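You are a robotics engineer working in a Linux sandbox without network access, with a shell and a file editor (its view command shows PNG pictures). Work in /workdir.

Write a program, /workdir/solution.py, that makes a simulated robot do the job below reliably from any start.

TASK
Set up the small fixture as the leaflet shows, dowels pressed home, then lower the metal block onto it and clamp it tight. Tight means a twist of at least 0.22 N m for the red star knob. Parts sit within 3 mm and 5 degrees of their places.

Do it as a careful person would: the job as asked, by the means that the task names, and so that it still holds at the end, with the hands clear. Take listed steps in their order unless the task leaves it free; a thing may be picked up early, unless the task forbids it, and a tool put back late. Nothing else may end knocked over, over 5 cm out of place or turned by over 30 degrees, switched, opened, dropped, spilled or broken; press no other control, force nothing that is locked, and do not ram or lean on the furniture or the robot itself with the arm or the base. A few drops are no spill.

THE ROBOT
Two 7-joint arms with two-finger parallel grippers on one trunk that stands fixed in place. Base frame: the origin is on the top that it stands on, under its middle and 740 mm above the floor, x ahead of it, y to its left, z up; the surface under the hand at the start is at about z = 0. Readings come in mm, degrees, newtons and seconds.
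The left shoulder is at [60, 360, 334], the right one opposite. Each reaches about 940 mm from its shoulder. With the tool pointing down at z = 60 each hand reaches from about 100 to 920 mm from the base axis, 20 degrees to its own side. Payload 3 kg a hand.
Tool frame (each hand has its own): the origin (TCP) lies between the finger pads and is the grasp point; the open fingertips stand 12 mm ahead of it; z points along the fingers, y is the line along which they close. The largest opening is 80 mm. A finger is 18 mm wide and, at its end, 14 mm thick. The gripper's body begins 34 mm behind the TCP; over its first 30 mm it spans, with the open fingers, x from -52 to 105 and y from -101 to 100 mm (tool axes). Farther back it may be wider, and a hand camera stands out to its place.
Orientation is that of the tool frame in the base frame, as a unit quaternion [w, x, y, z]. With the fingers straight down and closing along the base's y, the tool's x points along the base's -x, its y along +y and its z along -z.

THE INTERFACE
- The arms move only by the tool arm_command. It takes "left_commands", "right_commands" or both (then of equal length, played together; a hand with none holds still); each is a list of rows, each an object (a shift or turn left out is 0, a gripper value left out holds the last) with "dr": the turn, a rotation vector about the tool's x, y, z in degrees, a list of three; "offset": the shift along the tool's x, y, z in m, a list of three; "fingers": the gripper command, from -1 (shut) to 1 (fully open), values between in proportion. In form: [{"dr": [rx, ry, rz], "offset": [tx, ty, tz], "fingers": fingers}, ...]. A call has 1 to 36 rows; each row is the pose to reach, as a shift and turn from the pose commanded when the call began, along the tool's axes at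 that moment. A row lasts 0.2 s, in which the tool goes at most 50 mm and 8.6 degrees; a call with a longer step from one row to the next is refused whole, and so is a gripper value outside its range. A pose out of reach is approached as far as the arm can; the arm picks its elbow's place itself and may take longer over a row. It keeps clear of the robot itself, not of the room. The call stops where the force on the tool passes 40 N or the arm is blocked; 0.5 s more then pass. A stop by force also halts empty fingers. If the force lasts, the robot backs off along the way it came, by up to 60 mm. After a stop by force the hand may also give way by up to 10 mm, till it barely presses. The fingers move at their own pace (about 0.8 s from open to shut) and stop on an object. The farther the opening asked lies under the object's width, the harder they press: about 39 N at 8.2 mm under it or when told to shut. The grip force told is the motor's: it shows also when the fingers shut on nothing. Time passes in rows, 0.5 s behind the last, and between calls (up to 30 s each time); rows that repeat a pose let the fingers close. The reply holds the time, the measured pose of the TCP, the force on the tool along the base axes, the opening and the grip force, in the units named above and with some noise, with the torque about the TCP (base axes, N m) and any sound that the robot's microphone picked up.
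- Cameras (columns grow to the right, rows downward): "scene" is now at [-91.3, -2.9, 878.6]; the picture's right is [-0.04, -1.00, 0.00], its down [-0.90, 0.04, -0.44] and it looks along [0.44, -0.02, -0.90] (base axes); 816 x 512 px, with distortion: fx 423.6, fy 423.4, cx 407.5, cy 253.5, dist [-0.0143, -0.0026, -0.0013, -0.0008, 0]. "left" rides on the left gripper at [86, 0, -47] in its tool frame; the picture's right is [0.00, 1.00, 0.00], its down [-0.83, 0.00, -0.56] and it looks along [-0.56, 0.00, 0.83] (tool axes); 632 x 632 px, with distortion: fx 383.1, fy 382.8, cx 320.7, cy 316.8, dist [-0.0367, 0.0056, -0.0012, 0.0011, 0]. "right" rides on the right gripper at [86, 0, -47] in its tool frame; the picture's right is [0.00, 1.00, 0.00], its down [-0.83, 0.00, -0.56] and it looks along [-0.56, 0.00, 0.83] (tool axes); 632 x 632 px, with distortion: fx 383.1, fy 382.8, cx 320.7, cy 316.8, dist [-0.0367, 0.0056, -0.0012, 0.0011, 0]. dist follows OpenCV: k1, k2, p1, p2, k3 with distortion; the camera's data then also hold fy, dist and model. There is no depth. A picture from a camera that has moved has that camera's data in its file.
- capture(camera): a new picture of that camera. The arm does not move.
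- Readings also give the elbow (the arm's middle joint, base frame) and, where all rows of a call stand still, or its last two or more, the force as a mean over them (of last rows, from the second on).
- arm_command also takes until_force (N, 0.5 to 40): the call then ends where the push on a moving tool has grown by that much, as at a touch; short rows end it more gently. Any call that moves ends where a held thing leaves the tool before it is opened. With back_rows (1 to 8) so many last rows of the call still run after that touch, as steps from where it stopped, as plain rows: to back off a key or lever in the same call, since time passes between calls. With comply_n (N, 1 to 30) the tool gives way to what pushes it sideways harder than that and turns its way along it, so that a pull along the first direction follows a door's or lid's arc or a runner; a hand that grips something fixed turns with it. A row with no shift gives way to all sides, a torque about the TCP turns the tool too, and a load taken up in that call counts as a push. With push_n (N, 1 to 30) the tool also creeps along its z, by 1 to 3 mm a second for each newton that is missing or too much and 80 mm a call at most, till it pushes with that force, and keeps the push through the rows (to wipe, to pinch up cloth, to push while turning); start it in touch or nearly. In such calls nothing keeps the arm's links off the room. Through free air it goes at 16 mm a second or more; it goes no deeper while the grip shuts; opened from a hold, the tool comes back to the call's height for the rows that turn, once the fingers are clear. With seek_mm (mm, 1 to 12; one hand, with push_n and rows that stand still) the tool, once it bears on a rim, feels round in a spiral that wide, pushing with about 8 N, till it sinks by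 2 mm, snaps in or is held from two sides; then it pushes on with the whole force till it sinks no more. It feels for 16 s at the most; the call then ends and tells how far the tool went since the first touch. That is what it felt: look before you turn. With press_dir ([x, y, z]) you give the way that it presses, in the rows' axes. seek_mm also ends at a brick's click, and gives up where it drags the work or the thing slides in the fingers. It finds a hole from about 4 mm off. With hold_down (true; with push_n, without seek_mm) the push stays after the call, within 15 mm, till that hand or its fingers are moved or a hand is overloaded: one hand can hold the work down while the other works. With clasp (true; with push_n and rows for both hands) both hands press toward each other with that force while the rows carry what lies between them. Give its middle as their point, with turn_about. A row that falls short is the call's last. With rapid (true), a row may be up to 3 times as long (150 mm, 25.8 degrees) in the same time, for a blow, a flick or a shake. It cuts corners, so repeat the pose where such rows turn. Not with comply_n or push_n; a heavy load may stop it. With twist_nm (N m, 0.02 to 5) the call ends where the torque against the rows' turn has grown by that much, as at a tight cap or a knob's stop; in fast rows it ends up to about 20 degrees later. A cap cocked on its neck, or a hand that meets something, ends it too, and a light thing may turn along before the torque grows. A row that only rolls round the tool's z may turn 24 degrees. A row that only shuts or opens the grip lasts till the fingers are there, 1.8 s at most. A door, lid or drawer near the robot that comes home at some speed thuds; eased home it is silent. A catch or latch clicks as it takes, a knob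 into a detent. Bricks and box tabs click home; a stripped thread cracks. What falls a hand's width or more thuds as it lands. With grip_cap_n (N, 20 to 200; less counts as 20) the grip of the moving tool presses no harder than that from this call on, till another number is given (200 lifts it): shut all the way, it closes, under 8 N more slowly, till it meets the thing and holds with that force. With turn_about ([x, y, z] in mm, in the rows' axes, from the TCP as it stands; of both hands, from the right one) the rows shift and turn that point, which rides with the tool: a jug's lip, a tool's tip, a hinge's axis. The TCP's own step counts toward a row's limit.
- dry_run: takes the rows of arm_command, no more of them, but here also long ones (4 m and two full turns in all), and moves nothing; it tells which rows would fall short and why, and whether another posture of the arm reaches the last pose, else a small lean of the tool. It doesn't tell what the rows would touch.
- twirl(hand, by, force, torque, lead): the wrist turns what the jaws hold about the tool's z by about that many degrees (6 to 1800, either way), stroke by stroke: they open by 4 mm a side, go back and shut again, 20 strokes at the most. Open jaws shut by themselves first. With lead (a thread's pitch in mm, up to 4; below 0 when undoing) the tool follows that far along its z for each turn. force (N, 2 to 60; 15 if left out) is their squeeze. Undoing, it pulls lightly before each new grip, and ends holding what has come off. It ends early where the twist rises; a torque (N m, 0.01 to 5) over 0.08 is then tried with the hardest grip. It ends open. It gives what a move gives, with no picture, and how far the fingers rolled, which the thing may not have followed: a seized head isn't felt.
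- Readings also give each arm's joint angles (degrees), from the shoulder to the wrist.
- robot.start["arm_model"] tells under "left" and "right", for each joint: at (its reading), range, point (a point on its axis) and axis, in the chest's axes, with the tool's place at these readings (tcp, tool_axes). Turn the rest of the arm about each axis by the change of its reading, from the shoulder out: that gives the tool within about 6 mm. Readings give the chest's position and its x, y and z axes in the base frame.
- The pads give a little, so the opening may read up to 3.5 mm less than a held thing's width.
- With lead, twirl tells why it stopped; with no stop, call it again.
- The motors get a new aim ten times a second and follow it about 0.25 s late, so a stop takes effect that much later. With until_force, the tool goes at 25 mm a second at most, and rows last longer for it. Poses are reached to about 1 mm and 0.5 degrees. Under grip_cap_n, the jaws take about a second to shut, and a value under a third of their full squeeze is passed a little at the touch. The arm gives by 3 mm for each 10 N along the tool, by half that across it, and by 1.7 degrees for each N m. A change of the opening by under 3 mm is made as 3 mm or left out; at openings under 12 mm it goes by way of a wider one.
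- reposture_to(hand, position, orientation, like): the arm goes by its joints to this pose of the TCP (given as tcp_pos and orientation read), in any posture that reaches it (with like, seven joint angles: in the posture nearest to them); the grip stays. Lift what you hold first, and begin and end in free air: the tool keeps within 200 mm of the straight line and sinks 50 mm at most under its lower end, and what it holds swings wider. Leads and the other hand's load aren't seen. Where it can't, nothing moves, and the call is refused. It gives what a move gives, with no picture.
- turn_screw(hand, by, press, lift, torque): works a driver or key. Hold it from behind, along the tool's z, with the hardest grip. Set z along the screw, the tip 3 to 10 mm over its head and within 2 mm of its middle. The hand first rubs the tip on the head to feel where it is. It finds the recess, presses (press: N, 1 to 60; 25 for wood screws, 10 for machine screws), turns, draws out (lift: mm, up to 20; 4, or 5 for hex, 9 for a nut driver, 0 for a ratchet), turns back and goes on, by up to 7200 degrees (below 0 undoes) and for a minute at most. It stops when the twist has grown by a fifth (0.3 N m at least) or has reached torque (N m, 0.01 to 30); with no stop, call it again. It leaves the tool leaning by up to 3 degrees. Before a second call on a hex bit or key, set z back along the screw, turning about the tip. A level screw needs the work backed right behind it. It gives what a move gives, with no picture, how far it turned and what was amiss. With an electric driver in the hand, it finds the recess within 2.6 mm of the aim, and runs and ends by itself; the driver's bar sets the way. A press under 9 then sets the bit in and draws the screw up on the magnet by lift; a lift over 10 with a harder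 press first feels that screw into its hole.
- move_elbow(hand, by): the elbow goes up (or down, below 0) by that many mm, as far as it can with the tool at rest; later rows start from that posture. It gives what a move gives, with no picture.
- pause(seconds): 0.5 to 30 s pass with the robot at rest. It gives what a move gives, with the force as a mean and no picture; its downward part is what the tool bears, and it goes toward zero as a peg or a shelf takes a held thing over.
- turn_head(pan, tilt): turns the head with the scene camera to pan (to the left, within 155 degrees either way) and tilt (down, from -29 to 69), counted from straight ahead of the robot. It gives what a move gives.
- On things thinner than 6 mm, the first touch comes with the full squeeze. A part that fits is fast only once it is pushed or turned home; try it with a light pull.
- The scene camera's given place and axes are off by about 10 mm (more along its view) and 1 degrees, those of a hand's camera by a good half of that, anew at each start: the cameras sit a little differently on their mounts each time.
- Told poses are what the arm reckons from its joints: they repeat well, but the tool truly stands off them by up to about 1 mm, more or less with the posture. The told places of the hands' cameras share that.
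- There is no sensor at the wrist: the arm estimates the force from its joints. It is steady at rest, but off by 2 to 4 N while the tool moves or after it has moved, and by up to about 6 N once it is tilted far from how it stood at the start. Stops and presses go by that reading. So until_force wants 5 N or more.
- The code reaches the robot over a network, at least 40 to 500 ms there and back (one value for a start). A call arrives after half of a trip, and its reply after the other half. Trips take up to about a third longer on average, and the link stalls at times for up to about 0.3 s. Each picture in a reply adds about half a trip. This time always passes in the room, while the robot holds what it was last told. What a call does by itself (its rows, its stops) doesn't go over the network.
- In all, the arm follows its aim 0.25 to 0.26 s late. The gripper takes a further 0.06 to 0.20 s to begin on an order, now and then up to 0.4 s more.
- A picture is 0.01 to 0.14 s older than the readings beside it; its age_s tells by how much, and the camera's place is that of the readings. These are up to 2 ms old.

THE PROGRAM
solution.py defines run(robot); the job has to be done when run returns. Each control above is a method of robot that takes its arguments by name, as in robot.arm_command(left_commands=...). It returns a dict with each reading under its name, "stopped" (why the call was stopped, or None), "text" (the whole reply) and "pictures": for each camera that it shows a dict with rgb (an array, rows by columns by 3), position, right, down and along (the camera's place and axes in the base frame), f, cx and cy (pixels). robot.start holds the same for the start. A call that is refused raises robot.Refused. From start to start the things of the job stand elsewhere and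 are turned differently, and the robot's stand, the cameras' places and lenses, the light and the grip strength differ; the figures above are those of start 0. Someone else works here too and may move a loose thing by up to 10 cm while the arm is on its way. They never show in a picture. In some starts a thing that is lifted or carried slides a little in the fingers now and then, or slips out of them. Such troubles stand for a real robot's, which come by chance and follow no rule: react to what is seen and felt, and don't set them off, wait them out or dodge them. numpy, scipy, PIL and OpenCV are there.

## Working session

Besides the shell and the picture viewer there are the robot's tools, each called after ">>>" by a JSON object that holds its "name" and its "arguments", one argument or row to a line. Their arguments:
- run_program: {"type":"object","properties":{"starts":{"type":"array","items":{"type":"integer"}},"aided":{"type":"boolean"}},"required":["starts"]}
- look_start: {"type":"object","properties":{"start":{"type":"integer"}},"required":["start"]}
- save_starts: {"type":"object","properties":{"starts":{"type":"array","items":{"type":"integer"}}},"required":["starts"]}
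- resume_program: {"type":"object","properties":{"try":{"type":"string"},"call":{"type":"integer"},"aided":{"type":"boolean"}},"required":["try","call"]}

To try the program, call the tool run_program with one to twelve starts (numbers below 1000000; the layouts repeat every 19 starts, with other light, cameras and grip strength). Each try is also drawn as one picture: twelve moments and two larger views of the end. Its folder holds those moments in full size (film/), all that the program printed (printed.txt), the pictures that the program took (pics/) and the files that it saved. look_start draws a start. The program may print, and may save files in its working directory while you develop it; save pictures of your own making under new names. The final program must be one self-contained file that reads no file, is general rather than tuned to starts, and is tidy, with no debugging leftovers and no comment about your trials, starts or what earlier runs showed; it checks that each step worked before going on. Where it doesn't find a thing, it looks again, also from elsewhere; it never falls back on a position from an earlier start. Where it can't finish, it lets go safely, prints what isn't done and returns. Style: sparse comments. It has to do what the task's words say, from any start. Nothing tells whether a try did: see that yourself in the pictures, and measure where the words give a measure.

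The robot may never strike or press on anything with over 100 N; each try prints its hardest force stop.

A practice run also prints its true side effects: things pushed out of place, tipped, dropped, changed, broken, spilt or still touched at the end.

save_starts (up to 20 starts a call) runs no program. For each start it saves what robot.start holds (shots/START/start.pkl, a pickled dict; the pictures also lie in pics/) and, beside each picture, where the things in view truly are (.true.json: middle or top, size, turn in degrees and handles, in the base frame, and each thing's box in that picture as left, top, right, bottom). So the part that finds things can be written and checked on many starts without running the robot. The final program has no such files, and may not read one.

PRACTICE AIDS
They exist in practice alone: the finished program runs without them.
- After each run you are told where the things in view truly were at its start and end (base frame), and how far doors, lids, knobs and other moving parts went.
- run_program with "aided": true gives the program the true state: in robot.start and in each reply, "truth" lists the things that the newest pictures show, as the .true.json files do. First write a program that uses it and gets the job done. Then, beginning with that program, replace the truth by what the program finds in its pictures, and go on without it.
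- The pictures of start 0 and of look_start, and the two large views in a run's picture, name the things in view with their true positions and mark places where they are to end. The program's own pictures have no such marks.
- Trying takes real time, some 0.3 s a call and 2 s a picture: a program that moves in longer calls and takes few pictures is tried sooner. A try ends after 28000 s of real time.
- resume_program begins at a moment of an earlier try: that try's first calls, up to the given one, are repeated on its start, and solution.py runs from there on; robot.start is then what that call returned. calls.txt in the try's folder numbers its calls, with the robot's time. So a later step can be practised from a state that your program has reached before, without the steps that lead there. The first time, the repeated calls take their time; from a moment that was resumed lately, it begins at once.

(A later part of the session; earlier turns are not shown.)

```bash
cd /workdir; cat src/1_*.py src/2_*.py src/3_*.py
```

```text
"""Sets up the small fixture as its leaflet shows and clamps the metal block on it.

Lengths are in mm and angles in degrees. A pose is a 4 x 4 matrix in the base frame.
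The fixture's frame lies on the table under the pallet's middle, with x toward the stud.
"""
import contextlib
import itertools

import cv2
import numpy as np
from numpy.linalg import inv, norm
from scipy.spatial.transform import Rotation


class Trouble(Exception):
    """A step did not work."""


# ---------------------------------------------------------------- poses

X, Y, Z = np.eye(3)


def pose(at=(0, 0, 0), yaw=0, pitch=0, roll=0):
    T = np.eye(4)
    T[:3, :3] = Rotation.from_euler("ZYX", [yaw, pitch, roll], degrees=True).as_matrix()
    T[:3, 3] = at
    return T


def tool(at, yaw, pitch=0):
    """The tool pointing down; a positive pitch raises the side with the camera."""
    return pose(at, yaw, 180 + pitch)


def twist(v):
    T = np.eye(4)
    T[:3, :3] = cv2.Rodrigues(np.radians(np.asarray(v[3:6], float)))[0]
    T[:3, 3] = v[:3]
    return T


def untwist(T):
    return np.r_[T[:3, 3], Rotation.from_matrix(T[:3, :3]).as_rotvec(degrees=True)]


def shifted(T, by):
    T = T.copy()
    T[:3, 3] += by
    return T


def raised(T, height):
    return shifted(T, (0, 0, height))


def apply(T, points):
    return np.asarray(points, float) @ T[:3, :3].T + T[:3, 3]


def heading(T):
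    """The turn about the vertical, told by the y axis."""
    return np.degrees(np.arctan2(-T[0, 1], T[1, 1]))


def wrap(angle, period=360):
    return (angle + period / 2) % period - period / 2


def ramp(value, low, high):
    return np.clip((value - low) / (high - low), 0, 1)


def angle_between(a, b):
    return np.degrees(np.arccos(np.clip(a @ b / norm(a) / norm(b), -1, 1)))


# ---------------------------------------------------------------- shapes

FACE_FRAMES = {"+z": pose(), "-z": pose(pitch=180), "+x": pose(pitch=90), "-x": pose(pitch=-90),
               "+y": pose(roll=-90), "-y": pose(roll=90)}


def line(a, b, n, trim=0.06):
    """Samples of an edge: rows of point and direction."""
    a, b = np.array(a, float), np.array(b, float)
    t = np.linspace(trim, 1 - trim, n)[:, None]
    return np.c_[a + (b - a) * t, np.tile((b - a) / norm(b - a), (n, 1))]


def polygon(corners, step, trim=0.06):
    corners = np.array(corners, float)
    return np.vstack([line(a, b, max(2, int(norm(b - a) / step)), trim)
                      for a, b in zip(corners, np.roll(corners, -1, 0))])


def rectangle(x0, x1, y0, y1, z, step, trim=0.06):
    return polygon([(x0, y0, z), (x1, y0, z), (x1, y1, z), (x0, y1, z)], step, trim)


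def circle(x, y, z, r, n=16):
    a = np.arange(n) * 2 * np.pi / n
    c, s = np.cos(a), np.sin(a)
    return np.c_[x + r * c, y + r * s, np.full(n, z), -s, c, np.zeros(n)]


def on_face(face, *marks):
    """Marks drawn in a frame whose z looks out of a face: rows of point, direction and normal."""
    F, marks = FACE_FRAMES[face], np.vstack(marks)
    return np.c_[apply(F, marks[:, :3]), marks[:, 3:] @ F[:3, :3].T, np.tile(F[:3, 2], (len(marks), 1))]


def holes(face, height, found):
    return on_face(face, *(circle(x, y, height, r, max(16, int(2.5 * r))) for x, y, r in found))


def corners(half):
    return np.array(list(itertools.product((-1, 1), repeat=3))) * half


def chamfered(half, by):
    return np.vstack([corners(np.array(half) - by * (1 - np.eye(3)[k])) for k in range(3)])


def turned(*rings):
    return np.vstack([circle(0, 0, z, r, 32)[:, :3] for z, r in rings])


def lobed(*rings):
    a = np.radians(np.arange(0, 360, 6))
    rays = np.c_[np.cos(a), np.sin(a)]
    return np.vstack([np.c_[rays * (r + 1.45 * np.cos(5 * a))[:, None], np.full(60, z)] for z, r in rings])


def box(x0, x1, y0, y1, z0, z1):
    return pose(((x0 + x1) / 2, (y0 + y1) / 2, (z0 + z1) / 2)), np.abs([x1 - x0, y1 - y0, z1 - z0]) / 2


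def post(x, y, r, z0, z1):
    return box(x - r, x + r, y - r, y + r, z0, z1)


def placed(T, boxes):
    return [(T @ B, half) for B, half in boxes]


def skin(boxes, step):
    """Points that cover the faces of boxes."""
    found = []
    for B, half in boxes:
        grid = np.stack(np.meshgrid(*[np.linspace(-h, h, int(2 * h / step) + 2) for h in half]), -1).reshape(-1, 3)
        found.append(apply(B, grid[(np.abs(grid) > half - 1e-6).any(1)]))
    return np.vstack(found)


def distance(points, boxes):
    """How far the nearest of the points is from the boxes; below zero inside."""
    least = np.inf
    if len(points):
        for B, half in boxes:
            out = np.abs((points - B[:3, 3]) @ B[:3, :3]) - half
            least = min(least, (norm(np.maximum(out, 0), axis=1) + np.minimum(out.max(1), 0)).min())
    return least


def hidden(eye, points, boxes, grow):
    """Which points lie behind one of the boxes, seen from the eye."""
    behind = np.zeros(len(points), bool)
    for B, half in boxes:
        start = (eye - B[:3, 3]) @ B[:3, :3]
        if (np.abs(start) < half + grow).all():
            continue
        way = (points - eye) @ B[:3, :3] + 1e-9
        a, b = (-half - grow - start) / way, (half + grow - start) / way
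        enter, leave = np.minimum(a, b).max(1), np.maximum(a, b).min(1)
        behind |= (enter < leave) & (enter < 1) & (leave > 0)
    return behind


class Shape:
    """Boxes for collisions, a convex hull for the outline, and marks on the faces."""

    def __init__(self, boxes, hull=None, marks=(), step=5):
        self.boxes, self.hull = boxes, hull
        self.marks = np.vstack([np.zeros((0, 9)), *marks])
        self.half = boxes[0][1]
        self.points = skin(boxes, step)


def solid(half):
    return [(np.eye(4), np.array(half, float))]


def dowel(r):
    return Shape(solid((r, r, 14)), turned((-14, r - 2), (-10, r), (10, r), (14, r - 2)),
                 [on_face(face, circle(0, 0, 14, r - 2, 24)) for face in ("+z", "-z")])


PINS = ((0, 66), (-16, -66), (16, -66))
POST_TOP, PIN_TOP, PALLET_TOP, BLOCK_TOP, STRAP_TOP, STUD_TOP = 50, 60.5, 68, 126, 138, 158.5
STUD_X, HEEL_X, DOWEL_Y = 62, 92, 33
PLATE_HOLES = [(x, y, 4.3) for x, y in PINS] + [(0, DOWEL_Y, 6.1), (0, -DOWEL_Y, 8.1)]
STRAP_HOLES = [(7, 0, 4.7), (37, 0, 4.3)]
LEAFLET_BOARD = pose((76, 0, 135), pitch=-60)

BLOCK_TOP_MARKS = on_face("+z", rectangle(-26.3, 26.3, -50.3, 50.3, 29, 4),
                          rectangle(-17.1, 17.1, 21.1, 45.2, 29, 4, 0.25),
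                          rectangle(-17.1, 17.1, -45.2, -21.1, 29, 4, 0.25))
FRONT_HOLES = [(z, y, 4) for y in (-43, 43) for z in (20.5, -3.5)]
KNOB_RINGS = [(0, 0, 9.25), (0, 0, 4.3)]

SHAPES = {
    "fixture": Shape([box(-45, 108, -98, 98, 0, 10), post(STUD_X, 0, 7, 10, 18), post(STUD_X, 0, 4, 18, STUD_TOP),
                      post(HEEL_X, 0, 8, 10, BLOCK_TOP), post(HEEL_X, 0, 4, BLOCK_TOP, 137)]
                     + [post(x, y, 8, 10, POST_TOP) for x, y in PINS]
                     + [post(x, y, 4, POST_TOP, PIN_TOP) for x, y in PINS],
                     marks=[on_face("+z", rectangle(-44.9, 108.1, -97.5, 97.9, 9.4, 5),
                                    rectangle(-40.1, -28.1, -34.8, 35.2, 9.4, 3, 0.2))]),
    "leaflet": Shape([(LEAFLET_BOARD, np.array([152, 212, 3.0])), box(10, 195, -210, 210, 0, 4)],
                     apply(LEAFLET_BOARD, corners((150, 208, 1))), step=8),
    "holder": Shape(solid((22, 55, 8)), chamfered((22, 55, 8), 1)),
    "plate": Shape(solid((28, 79, 9)), chamfered((28, 79, 9), 0.6),
                   [holes("+z", 9, PLATE_HOLES), holes("-z", 9, PLATE_HOLES[:3])]),
    "thin": dowel(6),
    "thick": dowel(8),
    "block": Shape(solid((28, 52, 29)), chamfered((28, 52, 29), 1.7), [BLOCK_TOP_MARKS]),
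    "strap": Shape(solid((49, 12, 6)), chamfered((49, 12, 6), 0.6),
                   [holes("+z", 6, STRAP_HOLES), holes("-z", 6, np.multiply(STRAP_HOLES, (-1, 1, 1)))]),
    "knob": Shape(solid((19, 19, 11.5)), None, [holes("+z", 11.5, KNOB_RINGS)]),
    "whole block": Shape(solid((28, 52, 29)), chamfered((28, 52, 29), 1.7), [
        BLOCK_TOP_MARKS, holes("-z", 29, [(0, -DOWEL_Y, 8.5), (0, DOWEL_Y, 6.5)]),
        holes("-x", 28, FRONT_HOLES + [(5, -14, 10), (5, 15, 12)]),
        holes("+x", 28, [(-4.5, -14.5, 12), (-4.5, 14.5, 12)]),
        holes("+y", 52, [(0, -8, 11)]), holes("-y", 52, [(0, 8, 11)])]),
    "whole knob": Shape(solid((19, 19, 11.5)), lobed((-4, 15.7), (-1, 18), (8, 18), (11.5, 16)),
                        [holes(face, 11.5, KNOB_RINGS) for face in ("+z", "-z")]),
}
# The points on which a part can rest. The knob's hub is no part of its outline.
BODIES = {name: shape.hull for name, shape in SHAPES.items()}
BODIES["knob"] = np.vstack([BODIES["whole knob"], turned((-11.5, 9))])
DOWELS = ("thin", "thick")
ROUND = (*DOWELS, "knob")
SEATS = {
    "plate": pose((0, 0, POST_TOP + 9)),
    "thin": pose((0, DOWEL_Y, PALLET_TOP)),
    "thick": pose((0, -DOWEL_Y, PALLET_TOP)),
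    "block": pose((0, 0, PALLET_TOP + 29)),
    "strap": pose((STUD_X - 7, 0, BLOCK_TOP + 6)),
    "knob": pose((STUD_X, 0, STRAP_TOP + 11.5)),
}

# The quarter turns that a part needs to lie right, with its x, y, +z or -z up.
QUARTER_TURNS = {"plate": (2, 1, 0, 2), "block": (2, 1, 0, 2), "strap": (1, 2, 0, 0), "knob": (1, 1, 0, 2),
                 "thin": (0, 0, 1, 1), "thick": (0, 0, 1, 1)}

PALM = [box(-19, 19, -102, 102, -70, -34), box(-23, 23, -102, 102, -110, -70), box(-53, -19, -17, 17, -82, -44),
        box(72, 110, -15, 15, -82, -47), box(20, 75, -8, 8, -100, -66), box(-45, 45, -100, 100, -155, -106),
        box(-50, 50, -50, 50, -265, -155)]


def finger_boxes(opening):
    y = opening / 2
    return [b for s in (1, -1) for b in (box(-9, 9, s * y, s * (y + 14), -8, 12),
                                         box(-10.5, 10.5, s * (y + 7), s * (y + 25), -34, -8))]


def alone(name):
    return {name: np.eye(4)}


def whole(name):
    """The name of the shape that shows a part from all sides."""
    return "whole " + name if "whole " + name in SHAPES else name


def boxes_of(things):
    return [b for name, T in things.items() for b in placed(T, SHAPES[name].boxes)]


def lying(name, x, y, yaw):
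    """The pose of a loose thing on the table."""
    if name in DOWELS:
        return pose((x, y, SHAPES[name].half[0]), yaw, 90)
    return pose((x, y, 0 if name in ("fixture", "leaflet") else SHAPES[name].half[2]), yaw)


def turns_left(name, up):
    """How many quarter turns a part needs to lie right when this direction in it points up."""
    side = np.abs(up).argmax()
    return QUARTER_TURNS[name][side + (side == 2 and up[2] < 0)]


def lies_level(name, T):
    """Whether a part has its right attitude, on the table or on something else."""
    tilt = angle_between(T[:3, 2] * np.sign(T[2, 2] + 1e-9), Z)
    return turns_left(name, T[2, :3]) == 0 and abs(tilt - 90 * (name in DOWELS)) < 8


def on_table(name, T):
    return raised(T, lying(name, 0, 0, 0)[2, 3] - T[2, 3])


def lies_right(name, T):
    return lies_level(name, T) and abs(on_table(name, T)[2, 3] - T[2, 3]) < 3
# ---------------------------------------------------------------- pictures

class View:
    """A picture with its camera, whose told pose is corrected by `mount`."""

    def __init__(self, picture, mount=np.eye(4), cover=()):
        u, _, vt = np.linalg.svd(np.array([picture["right"], picture["down"], picture["along"]]).T)
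        self.told = pose(picture["position"])
        self.told[:3, :3] = u @ vt
        self.pose = self.told @ mount
        self.focal = np.array([picture["f"], picture.get("fy", picture["f"])])
        self.centre = np.array([picture["cx"], picture["cy"]])
        self.lens = np.array(picture.get("dist", np.zeros(5)), float)
        self.image = cv2.GaussianBlur(picture["rgb"].astype(np.float32), (0, 0), 0.7)
        self.cover = list(cover)

    @property
    def eye(self):
        return self.pose[:3, 3]

    def project(self, points, camera=None):
        camera = self.pose if camera is None else camera
        c = (np.asarray(points, float) - camera[:3, 3]) @ camera[:3, :3]
        depth = np.maximum(c[..., 2], 1)
        x, y = np.clip(c[..., 0] / depth, -1.6, 1.6), np.clip(c[..., 1] / depth, -1.6, 1.6)
        k1, k2, p1, p2, k3 = self.lens
        r = x * x + y * y
        g = 1 + r * (k1 + r * (k2 + r * k3))
        bent = np.stack([x * g + 2 * p1 * x * y + p2 * (r + 2 * x * x),
                         y * g + p1 * (r + 2 * y * y) + 2 * p2 * x * y], -1)
        return bent * self.focal + self.centre

    def contains(self, uv, border=5):
        height, width = self.image.shape[:2]
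        return (uv >= border).all(-1) & (uv[..., 0] < width - border) & (uv[..., 1] < height - border)

    def sample(self, uv, image=None):
        uv = uv.astype(np.float32)
        return cv2.remap(self.image if image is None else image, uv[..., 0], uv[..., 1], cv2.INTER_LINEAR,
                         borderMode=cv2.BORDER_REPLICATE)

    def find_edges(self, points, directions, reach):
        """The best edge within `reach` pixels across each sample: its place, normal and strength."""
        uv = self.project(points)
        along = self.project(points + 0.1 * directions) - uv
        along /= norm(along, axis=1)[:, None] + 1e-12
        normal = np.c_[-along[:, 1], along[:, 0]]
        steps = np.arange(-reach - 1.5, reach + 1.6, 0.5)
        centres = uv[:, None] + normal[:, None] * steps[:, None]
        profile = np.mean([self.sample(centres + k * along[:, None]) for k in range(-2, 3)], 0)
        slope = norm(profile[:, 2:] - profile[:, :-2], axis=2)
        steps, inner = steps[1:-1], slope[:, 1:-1]
        score = inner * ((inner >= slope[:, :-2]) & (inner > slope[:, 2:])) * np.exp(-0.5 * (steps[1:-1] / reach) ** 2)
        rows, best = np.arange(len(uv)), score.argmax(1) + 1
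        before, peak, after = (slope[rows, best + k] for k in (-1, 0, 1))
        bend = np.minimum(before - 2 * peak + after, -1e-6)
        offset = steps[best] + np.clip(0.25 * (before - after) / bend, -0.3, 0.3)
        return uv + normal * offset[:, None], normal, peak * (score.max(1) > 0)


def own_edges(view, shape, T):
    """Samples of the marks and the outline that a shape shows to the view."""
    eye = apply(inv(T), view.eye)
    sight = eye - shape.marks[:, :3]
    parts = [shape.marks[(sight * shape.marks[:, 6:]).sum(1) > 0.2 * norm(sight, axis=1), :6]]
    if shape.hull is None:
        parts[0] = parts[0][~hidden(eye, parts[0][:, :3] + (0, 0, 3), shape.boxes[1:], 1.5)]
    elif ((apply(T, shape.hull) - view.eye) @ view.pose[:3, 2]).min() > 10:
        uv = view.project(apply(T, shape.hull))
        ring = cv2.convexHull(uv.astype(np.float32), returnPoints=False)[:, 0]
        for a, b in zip(ring, np.roll(ring, -1)) if len(ring) > 2 else ():
            n = min(40, int(norm(uv[a] - uv[b]) / 4) + 1)
            parts.append(line(shape.hull[a], shape.hull[b], n, 0.5 / n))
    return np.vstack(parts)


def visible_edges(view, members, T, boxes):
    """Edge samples that the view can see of a group: its members' names with their poses in it."""
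< truncated lines 383-464 >
...omspace(reach, 1.5, 5))


def refit_along(view, name, T, boxes):
    """Fits a thing whose long sides are surer than its ends."""
    best = T, fits = refit(view, name, T, boxes)
    if fits < 0.75 and name in ("plate", "block", "strap"):
        long = np.eye(3)[SHAPES[name].half.argmax()]
        best = max((refit(view, name, T @ pose(long * by), boxes) for by in (-27, -18, -9, 9, 18, 27)),
                   key=lambda pair: pair[1])
    return best if best[1] > fits + 0.15 else (T, fits)


class Finder:
    """Looks for things that lie on the mat in one view."""

    def __init__(self, view):
        self.view, self.boxes = view, []
        red, green, blue = np.moveaxis(np.log(view.image + 6), 2, 0)
        self.green, self.greenness = green, green - (red + blue) / 2
        # Colours are measured against the mat's, which takes out the camera's cast.
        mat = self.greenness > np.percentile(self.greenness, 97) - 0.13
        redder, less_blue, greener = (cue - np.median(cue[mat]) for cue in (red - green, green - blue, self.greenness))
        self.red = ramp(redder, 0.57, 0.87)
        self.yellow = ramp(less_blue, 0.3, 0.5) * ramp(redder, 0.2, 0.3)
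        self.foreign = np.maximum(ramp(-greener, 0.05, 0.15), np.maximum(self.red, self.yellow))
        self.free = np.ones_like(self.foreign)
        self.explain(view.cover)

    def explain(self, boxes):
        """Takes what is known out of the search."""
        self.boxes += boxes
        for B, half in boxes:
            points = apply(B, corners(half + 1.5))
            if ((points - self.view.eye) @ self.view.pose[:3, 2]).min() > 5:
                cv2.fillConvexPoly(self.free, cv2.convexHull(self.view.project(points).round().astype(np.int32)), 0)

    def cue(self, name):
        return np.maximum(self.red, self.yellow) if name == "knob" else self.foreign

    def read(self, cue, T, points):
        return self.view.sample(self.view.project(apply(T, np.array(points, ndmin=3))), cue)

    def is_bare(self, point):
        return self.read(self.foreign, pose(point), circle(0, 0, 0, 8)[:, :3]).mean() < 0.15

    def mat_end(self):
        """How far ahead the mat reaches."""
        x, y = np.mgrid[450:830:3, -600:601:10]
        covered = self.read(self.foreign, np.eye(4), np.dstack([x, y, 0 * x])).mean(1)
        return x[(covered > 0.88).argmax(), 0]

    def candidates(self, name, area):
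        """Places where the thing's upper face stands out from the mat, best first, with their scores."""
        middle, height, length, width, cell = FACES[name]
        radius = np.hypot(length, width) / 2
        n = int(radius / cell) + 5
        x, y = np.mgrid[area[0] - n * cell:area[1] + n * cell:cell, area[2] - n * cell:area[3] + n * cell:cell]
        uv, uv_floor = (self.view.project(np.dstack([x, y, np.full(x.shape, z)])) for z in (height, 0))
        free = self.view.sample(uv, self.free) * self.view.contains(uv, 1)
        cue = self.view.sample(uv, self.cue(name))
        inner = (cue - 0.5) * free
        outer = (cue * self.view.sample(uv_floor, self.foreign) - 0.5) * free
        u, v = np.mgrid[-n:n + 1, -n:n + 1] * cell
        best, yaws = np.zeros(x.shape), np.zeros(x.shape)
        step = min(15, np.degrees(2.5 * cell / radius))
        for yaw in {"leaflet": np.arange(-40, 40, step), "knob": [0]}.get(name, np.arange(0, 180, step)):
            c, s = np.cos(np.radians(yaw)), np.sin(np.radians(yaw))
            along, across = u * c + v * s, v * c - u * s
            out = np.maximum(np.abs(along) - length / 2, np.abs(across) - width / 2)
            face = ramp(out, cell / 2, -cell / 2) * (out > -12)
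            rim = ramp(out, 0.5, 0.5 + cell) * (out < 4 * cell) * (along < length / 2 if name == "leaflet" else 1)
            score = (cv2.filter2D(inner, -1, face / face.sum(), borderType=cv2.BORDER_CONSTANT)
                     - cv2.filter2D(outer, -1, rim / rim.sum(), borderType=cv2.BORDER_CONSTANT))
            yaws[score > best] = yaw
            best = np.maximum(best, score)
        x, y, best, yaws = (a[n:-n, n:-n] for a in (x, y, best, yaws))
        found = []
        while len(found) < 3 and best.max() > 0.58:
            k = np.unravel_index(best.argmax(), best.shape)
            found.append((best[k], x[k], y[k], yaws[k]))
            best[np.hypot(x - x[k], y - y[k]) < radius + 3] = 0
        return [(score, lying(name, x, y, yaw + turn) @ pose((-middle, 0, 0)))
                for score, x, y, yaw in found for turn in ((0, 180) if name in ("fixture", "plate", "strap") else (0,))]

    def graded(self, name, area):
        """Fitted poses for a thing, best first, with grades from 0 to 2."""
        found, label = [], np.linspace((-34, -30, 10), (-34, 30, 10), 12)
        for score, T in self.candidates(name, area):
            if name != "fixture" or self.read(self.yellow, T, label).mean() > 0.15:
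                T, fits = refit_along(self.view, name, T, self.boxes)
                found.append((T, score + fits))
        return sorted(found, key=lambda pair: -pair[1])

    def find(self, name, area=WORK_AREA):
        """The pose of a thing, or None. Either dowel passes for the other."""
        for T, grade in self.graded(name, area):
            rivals = self.graded(RIVALS[name], around(T, 45)) if name in RIVALS else []
            if grade > max([1.1] + [other for _, other in rivals]):
                return T
        return None

    def girth(self, T):
        """How wide the band is in which a dowel does not mirror the mat; zero unless the mat shows on both sides."""
        along, across = np.mgrid[-7:7.1, -13:13.1:0.5]
        points = np.dstack([0 * along, across, along])
        profile, foreign = (self.read(cue, raised(T, 1), points).mean(0) for cue in (self.greenness, self.foreign))
        band = np.maximum(np.median(np.r_[profile[:5], profile[-5:]]) - profile, 1e-6)
        return band.sum() / 2 / np.sort(band)[-5:].mean() * (foreign[[0, -1]].max() < 0.35)

    def facing_front(self, T):
        """The block's pose, turned so that the face with the small holes looks along -x."""
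        side = np.sign(apply(inv(T), self.view.eye)[0])
        disc = turned((0, 1.5), (0, 3))[:, [2, 0, 1]]
        middles = np.array([(28 * side, y, z) for z, y, _ in FRONT_HOLES])
        has_holes = np.median(self.read(self.green, T, middles[:, None] + disc).std(1)) > 0.09
        return T if has_holes == (side < 0) else T @ pose(yaw=180)

    def on_lobe(self, T):
        """The knob's pose, turned so that a lobe points along x."""
        ring = circle(0, 0, 9, 17, 60)[:, :3]
        wave = self.read(self.red, T, ring)[0] @ np.exp(5j * np.arctan2(ring[:, 1], ring[:, 0]))
        return T @ pose(yaw=np.degrees(np.angle(wave)) / 5)


def changes(before, after, known, boxes):
    """Where two pictures from one place differ, outside the known boxes: points on table or boxes, and sizes."""
    change = np.log(after.image + 10) - np.log(before.image + 10)
    change = cv2.GaussianBlur(norm(change - np.median(change, (0, 1)), axis=2), (0, 0), 0.8)
    finder = Finder(after)
    finder.explain([(B, half + 8) for B, half in known])
    mask = (change * finder.free > max(0.17, 7 * np.median(change))).astype(np.uint8)
    _, _, stats, middles = cv2.connectedComponentsWithStats(cv2.morphologyEx(mask, cv2.MORPH_CLOSE, np.ones((5, 5))))
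    for area, middle in zip(stats[1:, cv2.CC_STAT_AREA], middles[1:]):
        ray = after.pose[:3, :3] @ np.r_[(middle - after.centre) / after.focal, 1]
        points = after.eye + ray * (np.arange(10, 160, 4)[:, None] - after.eye[2]) / ray[2]
        point = points[hidden(after.eye, points, boxes, 0).argmin()]
        if area > 5 and WORK_AREA[0] < point[0] < WORK_AREA[1] and WORK_AREA[2] < point[1] < WORK_AREA[3]:
            yield point, np.sqrt(area) * norm(point - after.eye) / after.focal[0]


def attitudes(name, leaning):
    """Turns of a part that differ in outline: flat on one of its sides, or leaning."""
    if name in ROUND:
        tilts = (20, 45, 70) if leaning else (0, 90)
        tilts, spins = (tilts, [0]) if name in DOWELS else ([*tilts, *(180 - t for t in tilts if t < 90)], (0, 24, 48))
        return [pose(yaw=yaw, pitch=tilt) @ pose(yaw=spin)
                for tilt in tilts for yaw in range(0, 360 if tilt % 180 else 1, 15) for spin in spins]
    long = FACE_FRAMES["+z"] if name == "strap" else pose(yaw=90)
    leans = itertools.product(range(0, 91, 10), range(0, 180, 20)) if leaning else ((0, 0), (0, 90), (90, 0))
    return [pose(yaw=yaw, pitch=pitch, roll=roll) @ long for pitch, roll in leans
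            for yaw in np.arange(0, 360 if pitch % 90 else 180, 8 / max(0.7, np.cos(np.radians(pitch))))]


class Hunt:
    """Looks for a fallen part in any attitude, in several views of one place."""

    CELL, CELLS = 4, (100, 100, 60)

    def __init__(self, views, name, centre, things):
        self.views, self.name, self.boxes, self.shape = views, name, boxes_of(things), SHAPES[whole(name)]
        self.origin = np.r_[centre[:2] - self.CELL * self.CELLS[0] / 2, 0]
        self.fields = [self.edge_field(view) for view in views]
        grid = self.origin + self.CELL * np.indices(self.CELLS).reshape(3, -1).T
        radius = 18 + 0.5 * self.shape.half.max()
        self.columns = grid[(grid[:, 2] == 0) & (norm(grid[:, :2] - centre[:2], axis=1) < radius)]
        self.possible = np.ones(len(grid), bool)
        for view in views:
            finder, uv = Finder(view), view.project(grid)
            cue = view.sample(uv.reshape(self.CELLS[0], -1, 2), cv2.dilate(finder.cue(name), np.ones((9, 9))))
            empty = self.possible & view.contains(uv) & (cue.ravel() < 0.4)
            self.possible[empty] = hidden(view.eye, grid[empty], [*self.boxes, *view.cover], 3)
        self.possible = self.possible.reshape(self.CELLS)
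        base = boxes_of({"fixture": things["fixture"]})[:1]
        self.floors = [self.floor(self.boxes), self.floor(base), np.zeros(self.CELLS[:2])]

    def cells(self, points):
        indices = np.clip(np.round((points - self.origin) / self.CELL), 0, np.array(self.CELLS) - 1)
        return tuple(np.moveaxis(indices.astype(int), -1, 0))

    def floor(self, boxes):
        """The height of what stands in each cell."""
        points, heights = skin(boxes, self.CELL - 1), np.zeros(self.CELLS[:2])
        np.maximum.at(heights, self.cells(points)[:2], points[:, 2])
        return heights

    @staticmethod
    def edge_field(view):
        """The edges' doubled directions, spread over some pixels."""
        gradient = cv2.Sobel(view.image, -1, 1, 0) / 8 + 1j * cv2.Sobel(view.image, -1, 0, 1) / 8
        field = (gradient ** 2).sum(2) / ((np.abs(gradient) ** 2).sum(2) + 20)
        return cv2.GaussianBlur(np.dstack([field.real, field.imag]).astype(np.float32), (0, 0), 2.5)

    def places(self, R):
        """Where the part could rest, turned so, without showing against the bare mat."""
        hull = apply(R, BODIES[self.name])
        core = hull[::len(hull) // 20] * (1 - 3 / norm(hull, axis=1).max())
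        body = apply(R, skin(solid(self.shape.half - 3), 9)) if len(hull) == 24 else core
        under = self.cells(self.columns[:, None] + body)[:2]
        heights = [(floor[under] - body[:, 2]).max(1) + body[:, 2].min() - hull[:, 2].min() for floor in self.floors]
        found = np.unique(np.vstack([self.columns + Z * z[:, None] for z in heights]), axis=0)
        return found[self.possible[self.cells(found[:, None] + core)].mean(1) > (0.85 if self.name == "knob" else 0.5)]

    def best_place(self, R):
        places = self.places(R)
        if not len(places):
            return 0, R
        scores, middle = np.zeros(len(places)), shifted(R, np.median(places, 0))
        for view, field in zip(self.views, self.fields):
            edges = own_edges(view, self.shape, middle)
            edges = edges[::len(edges) // 40 + 1]
            if not len(edges):
                continue
            along = view.project(apply(middle, edges[:, :3] + edges[:, 3:])) - view.project(apply(middle, edges[:, :3]))
            angle = 2 * np.arctan2(along[:, 0], -along[:, 1])
            uv = view.project(places[:, None] + apply(R, edges[:, :3]))
            agreement = (view.sample(uv, field) * np.c_[np.cos(angle), np.sin(angle)]).sum(2)
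            scores += (agreement * view.contains(uv)).mean(1)
        return scores.max(), shifted(R, places[scores.argmax()])

    def fitted(self, T, level=False, reaches=(9, 6, 4, 2.5, 1.5)):
        """A pose moved onto the edges, the share of them that fit, and by how many those outnumber the others."""
        members, free = alone(whole(self.name)), 0.03 if level else 8
        T, share = fit(self.views, members, T, [8, 8, free, free, free, 8], self.boxes, reaches)
        sunk = max(0, -apply(T, BODIES[self.name])[:, 2].min())
        T, share = raised(T, sunk), share * ramp(sunk, 10, 3)
        seen = sum(len(visible_edges(view, members, T, self.boxes)) for view in self.views)
        unseen = sum(len(own_edges(view, self.shape, T)) for view in self.views) - seen
        return T, (share * seen + 0.3 * unseen) / max(1, seen + unseen), (share - 0.35) * seen

    def is_propped(self, T):
        return distance(apply(T, self.shape.points), self.boxes) < 4

    def can_rest(self, T):
        """Only the knob leans without a support."""
        flat = np.abs(T[2, :3]).max() > 0.99 or self.name in DOWELS and abs(T[2, 2]) < 0.15
        return flat or self.name == "knob" or self.is_propped(T)

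    def laid_flat(self, T):
        side = np.abs(T[2, :3]).argmax()
        turn = np.degrees(np.cross(T[:3, side] * np.sign(T[2, side]), Z))
        return twist((*T[:2, 3], self.shape.half[side], *turn)) @ shifted(T, -T[:3, 3])

    def best(self, seeds, leaning):
        ranked = sorted((self.best_place(R) for R in attitudes(self.name, leaning)), key=lambda pair: -pair[0])
        found = [self.fitted(T) for T in seeds]
        found += [self.fitted(T, self.name in DOWELS and not leaning) for score, T in ranked[:30] if score > 0]
        found = [one for one in found if one[1] > 0.7 or self.can_rest(one[0])]
        best = max(found, key=lambda one: one[1], default=(None, 0))
        if best[1] and self.name not in ROUND:
            flat = self.fitted(self.laid_flat(best[0]), True)
            level = flat[1] > best[1] - 0.15 and not self.is_propped(best[0])
            T = flat[0] if level else best[0]
            turns = itertools.product((0, 180), range(0, 360, 90 if self.name == "block" else 180))
            best = max((self.fitted(T @ pose(yaw=yaw, pitch=pitch), level, (3, 2, 1.5)) for yaw, pitch in turns),
                       key=lambda one: one[2])
        return best[:2]

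    def find(self, seeds):
        """The part's likeliest pose, and the share of its edges that fit."""
        flat = self.best(seeds, False)
        leaning = self.best([], True) if flat[1] < 0.72 else flat
        return leaning if leaning[1] > flat[1] + 0.07 else flat
```

```bash
cd /workdir; sed -n 72,140p src/2_camera.py; sed -n 1,20p src/3_search.py
```

```text
            n = min(40, int(norm(uv[a] - uv[b]) / 4) + 1)
            parts.append(line(shape.hull[a], shape.hull[b], n, 0.5 / n))
    return np.vstack(parts)


def visible_edges(view, members, T, boxes):
    """Edge samples that the view can see of a group: its members' names with their poses in it."""
    found = []
    for name, place in members.items():
        edges = own_edges(view, SHAPES[name], T @ place)
        edges = np.c_[apply(place, edges[:, :3]), edges[:, 3:] @ place[:3, :3].T]
        points = apply(T, edges[:, :3])
        others = boxes_of({other: T @ P for other, P in members.items() if other != name})
        covered = hidden(view.eye, points, [*view.cover, *boxes, *others], 1.5)
        found.append(edges[view.contains(view.project(points)) & ~covered])
    return np.vstack(found)


def solve(misfit, x, spread, scale, rounds=3):
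    """Robust least squares for pixel misfits, with x held near zero by its spread."""
    hold = np.diag((0.5 * max(1, scale) / np.asarray(spread, float)) ** 2)
    for _ in range(rounds):
        r = misfit(x)
        J = np.stack([(misfit(x + 0.01 * e) - r) / 0.01 for e in np.eye(len(x))], 1)
        weighted = J.T * (0.2 / (1 + (r / scale) ** 2))
        x = x - np.linalg.solve(weighted @ J + hold, weighted @ r + hold @ x)
    return x


def match(view, members, T, boxes, reach):
    """Pairs a group's samples with edges. Gives the samples' count and a misfit function of pose and camera."""
    edges = visible_edges(view, members, T, boxes)
    if len(edges) < 8:
        return 0, lambda T, camera=None: np.zeros(0)
    found, normal, strength = view.find_edges(apply(T, edges[:, :3]), edges[:, 3:] @ T[:3, :3].T, reach)
    good = strength > 2.5
    points, found, normal = edges[good, :3], found[good], normal[good]
    return len(edges), lambda T, camera=None: ((view.project(apply(T, points), camera) - found) * normal).sum(1)


def fit(views, members, T, spread, boxes=(), reaches=(8, 5, 3, 2, 1.5), about=None):
    """Moves a pose, by `spread` in the frame `about`, onto the pictures' edges. Gives it and the share that fits."""
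    about = pose(T[:3, 3]) if about is None else about
    rest, x = inv(about) @ T, np.zeros(6)

    def misfit(x):
        return np.concatenate([pair(about @ twist(x) @ rest) for pair in pairs])

    for reach in reaches:
        counts, pairs = zip(*(match(view, members, about @ twist(x) @ rest, boxes, reach) for view in views))
        if not sum(counts):
            return T, 0.0
        x = solve(misfit, x, spread, max(0.5, reach / 3))
    return about @ twist(x) @ rest, float((np.abs(misfit(x)) < 1).sum() / sum(counts))


def calibrate(views, fixture, boxes):
    """The fixture's pose and the camera's true mount from views that were each fitted to the fixture alone."""
    spread = [30, 30, 0.3, 0.15, 0.15, 10, 10, 10, 20, 1.5, 1.5, 1.5]
    pairs = [match(view, alone("fixture"), own, boxes, 2)[1] for view, own in views]
    x = np.zeros(12)
    for scale in (10, 3, 1, 0.5):
        def misfit(x):
            return np.concatenate([pair(fixture @ twist(x), view.told @ twist(x[6:]))
                                   for pair, (view, _) in zip(pairs, views)])
        x = solve(misfit, x, spread, scale)
    return fixture @ twist(x), twist(x[6:]), float(np.median(np.abs(misfit(x))))


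# ---------------------------------------------------------------- finding things

WORK_AREA = (-20, 720, -660, 620)
# The face that a thing turns upward: its middle's x, its height, its size in x and y, and the search's cell.
FACES = {"fixture": (31.5, 10, 153, 196, 4), "leaflet": (14, 8, 28, 420, 4), "block": (0, 58, 53, 101, 3),
         "holder": (0, 15, 46, 111, 3), "plate": (0, 18, 56, 158, 3), "strap": (0, 12, 98, 24, 2.5),
         "knob": (0, 20, 34, 34, 2), "thick": (0, 9, 26, 15, 2), "thin": (0, 7, 26, 11, 2)}
RIVALS = {"block": "holder", "holder": "block"}
THIN_GIRTH = 11.6


def around(T, radius):
    return T[0, 3] - radius, T[0, 3] + radius, T[1, 3] - radius, T[1, 3] + radius


def refit(view, name, T, boxes=(), slack=4):
    """Fits a thing that lies on the table and is known to about `slack` mm."""
    reach = np.clip(slack * view.focal[0] / norm(T[:3, 3] - view.eye), 2, 14)
    spread = [2 * slack, 2 * slack, 0.2, 0.05, 0.05, 0.01 if name == "knob" else 8 if name in DOWELS else 3]
    return fit([view], alone(name), T, spread, boxes, np.geomspace(reach, 1.5, 5))
```

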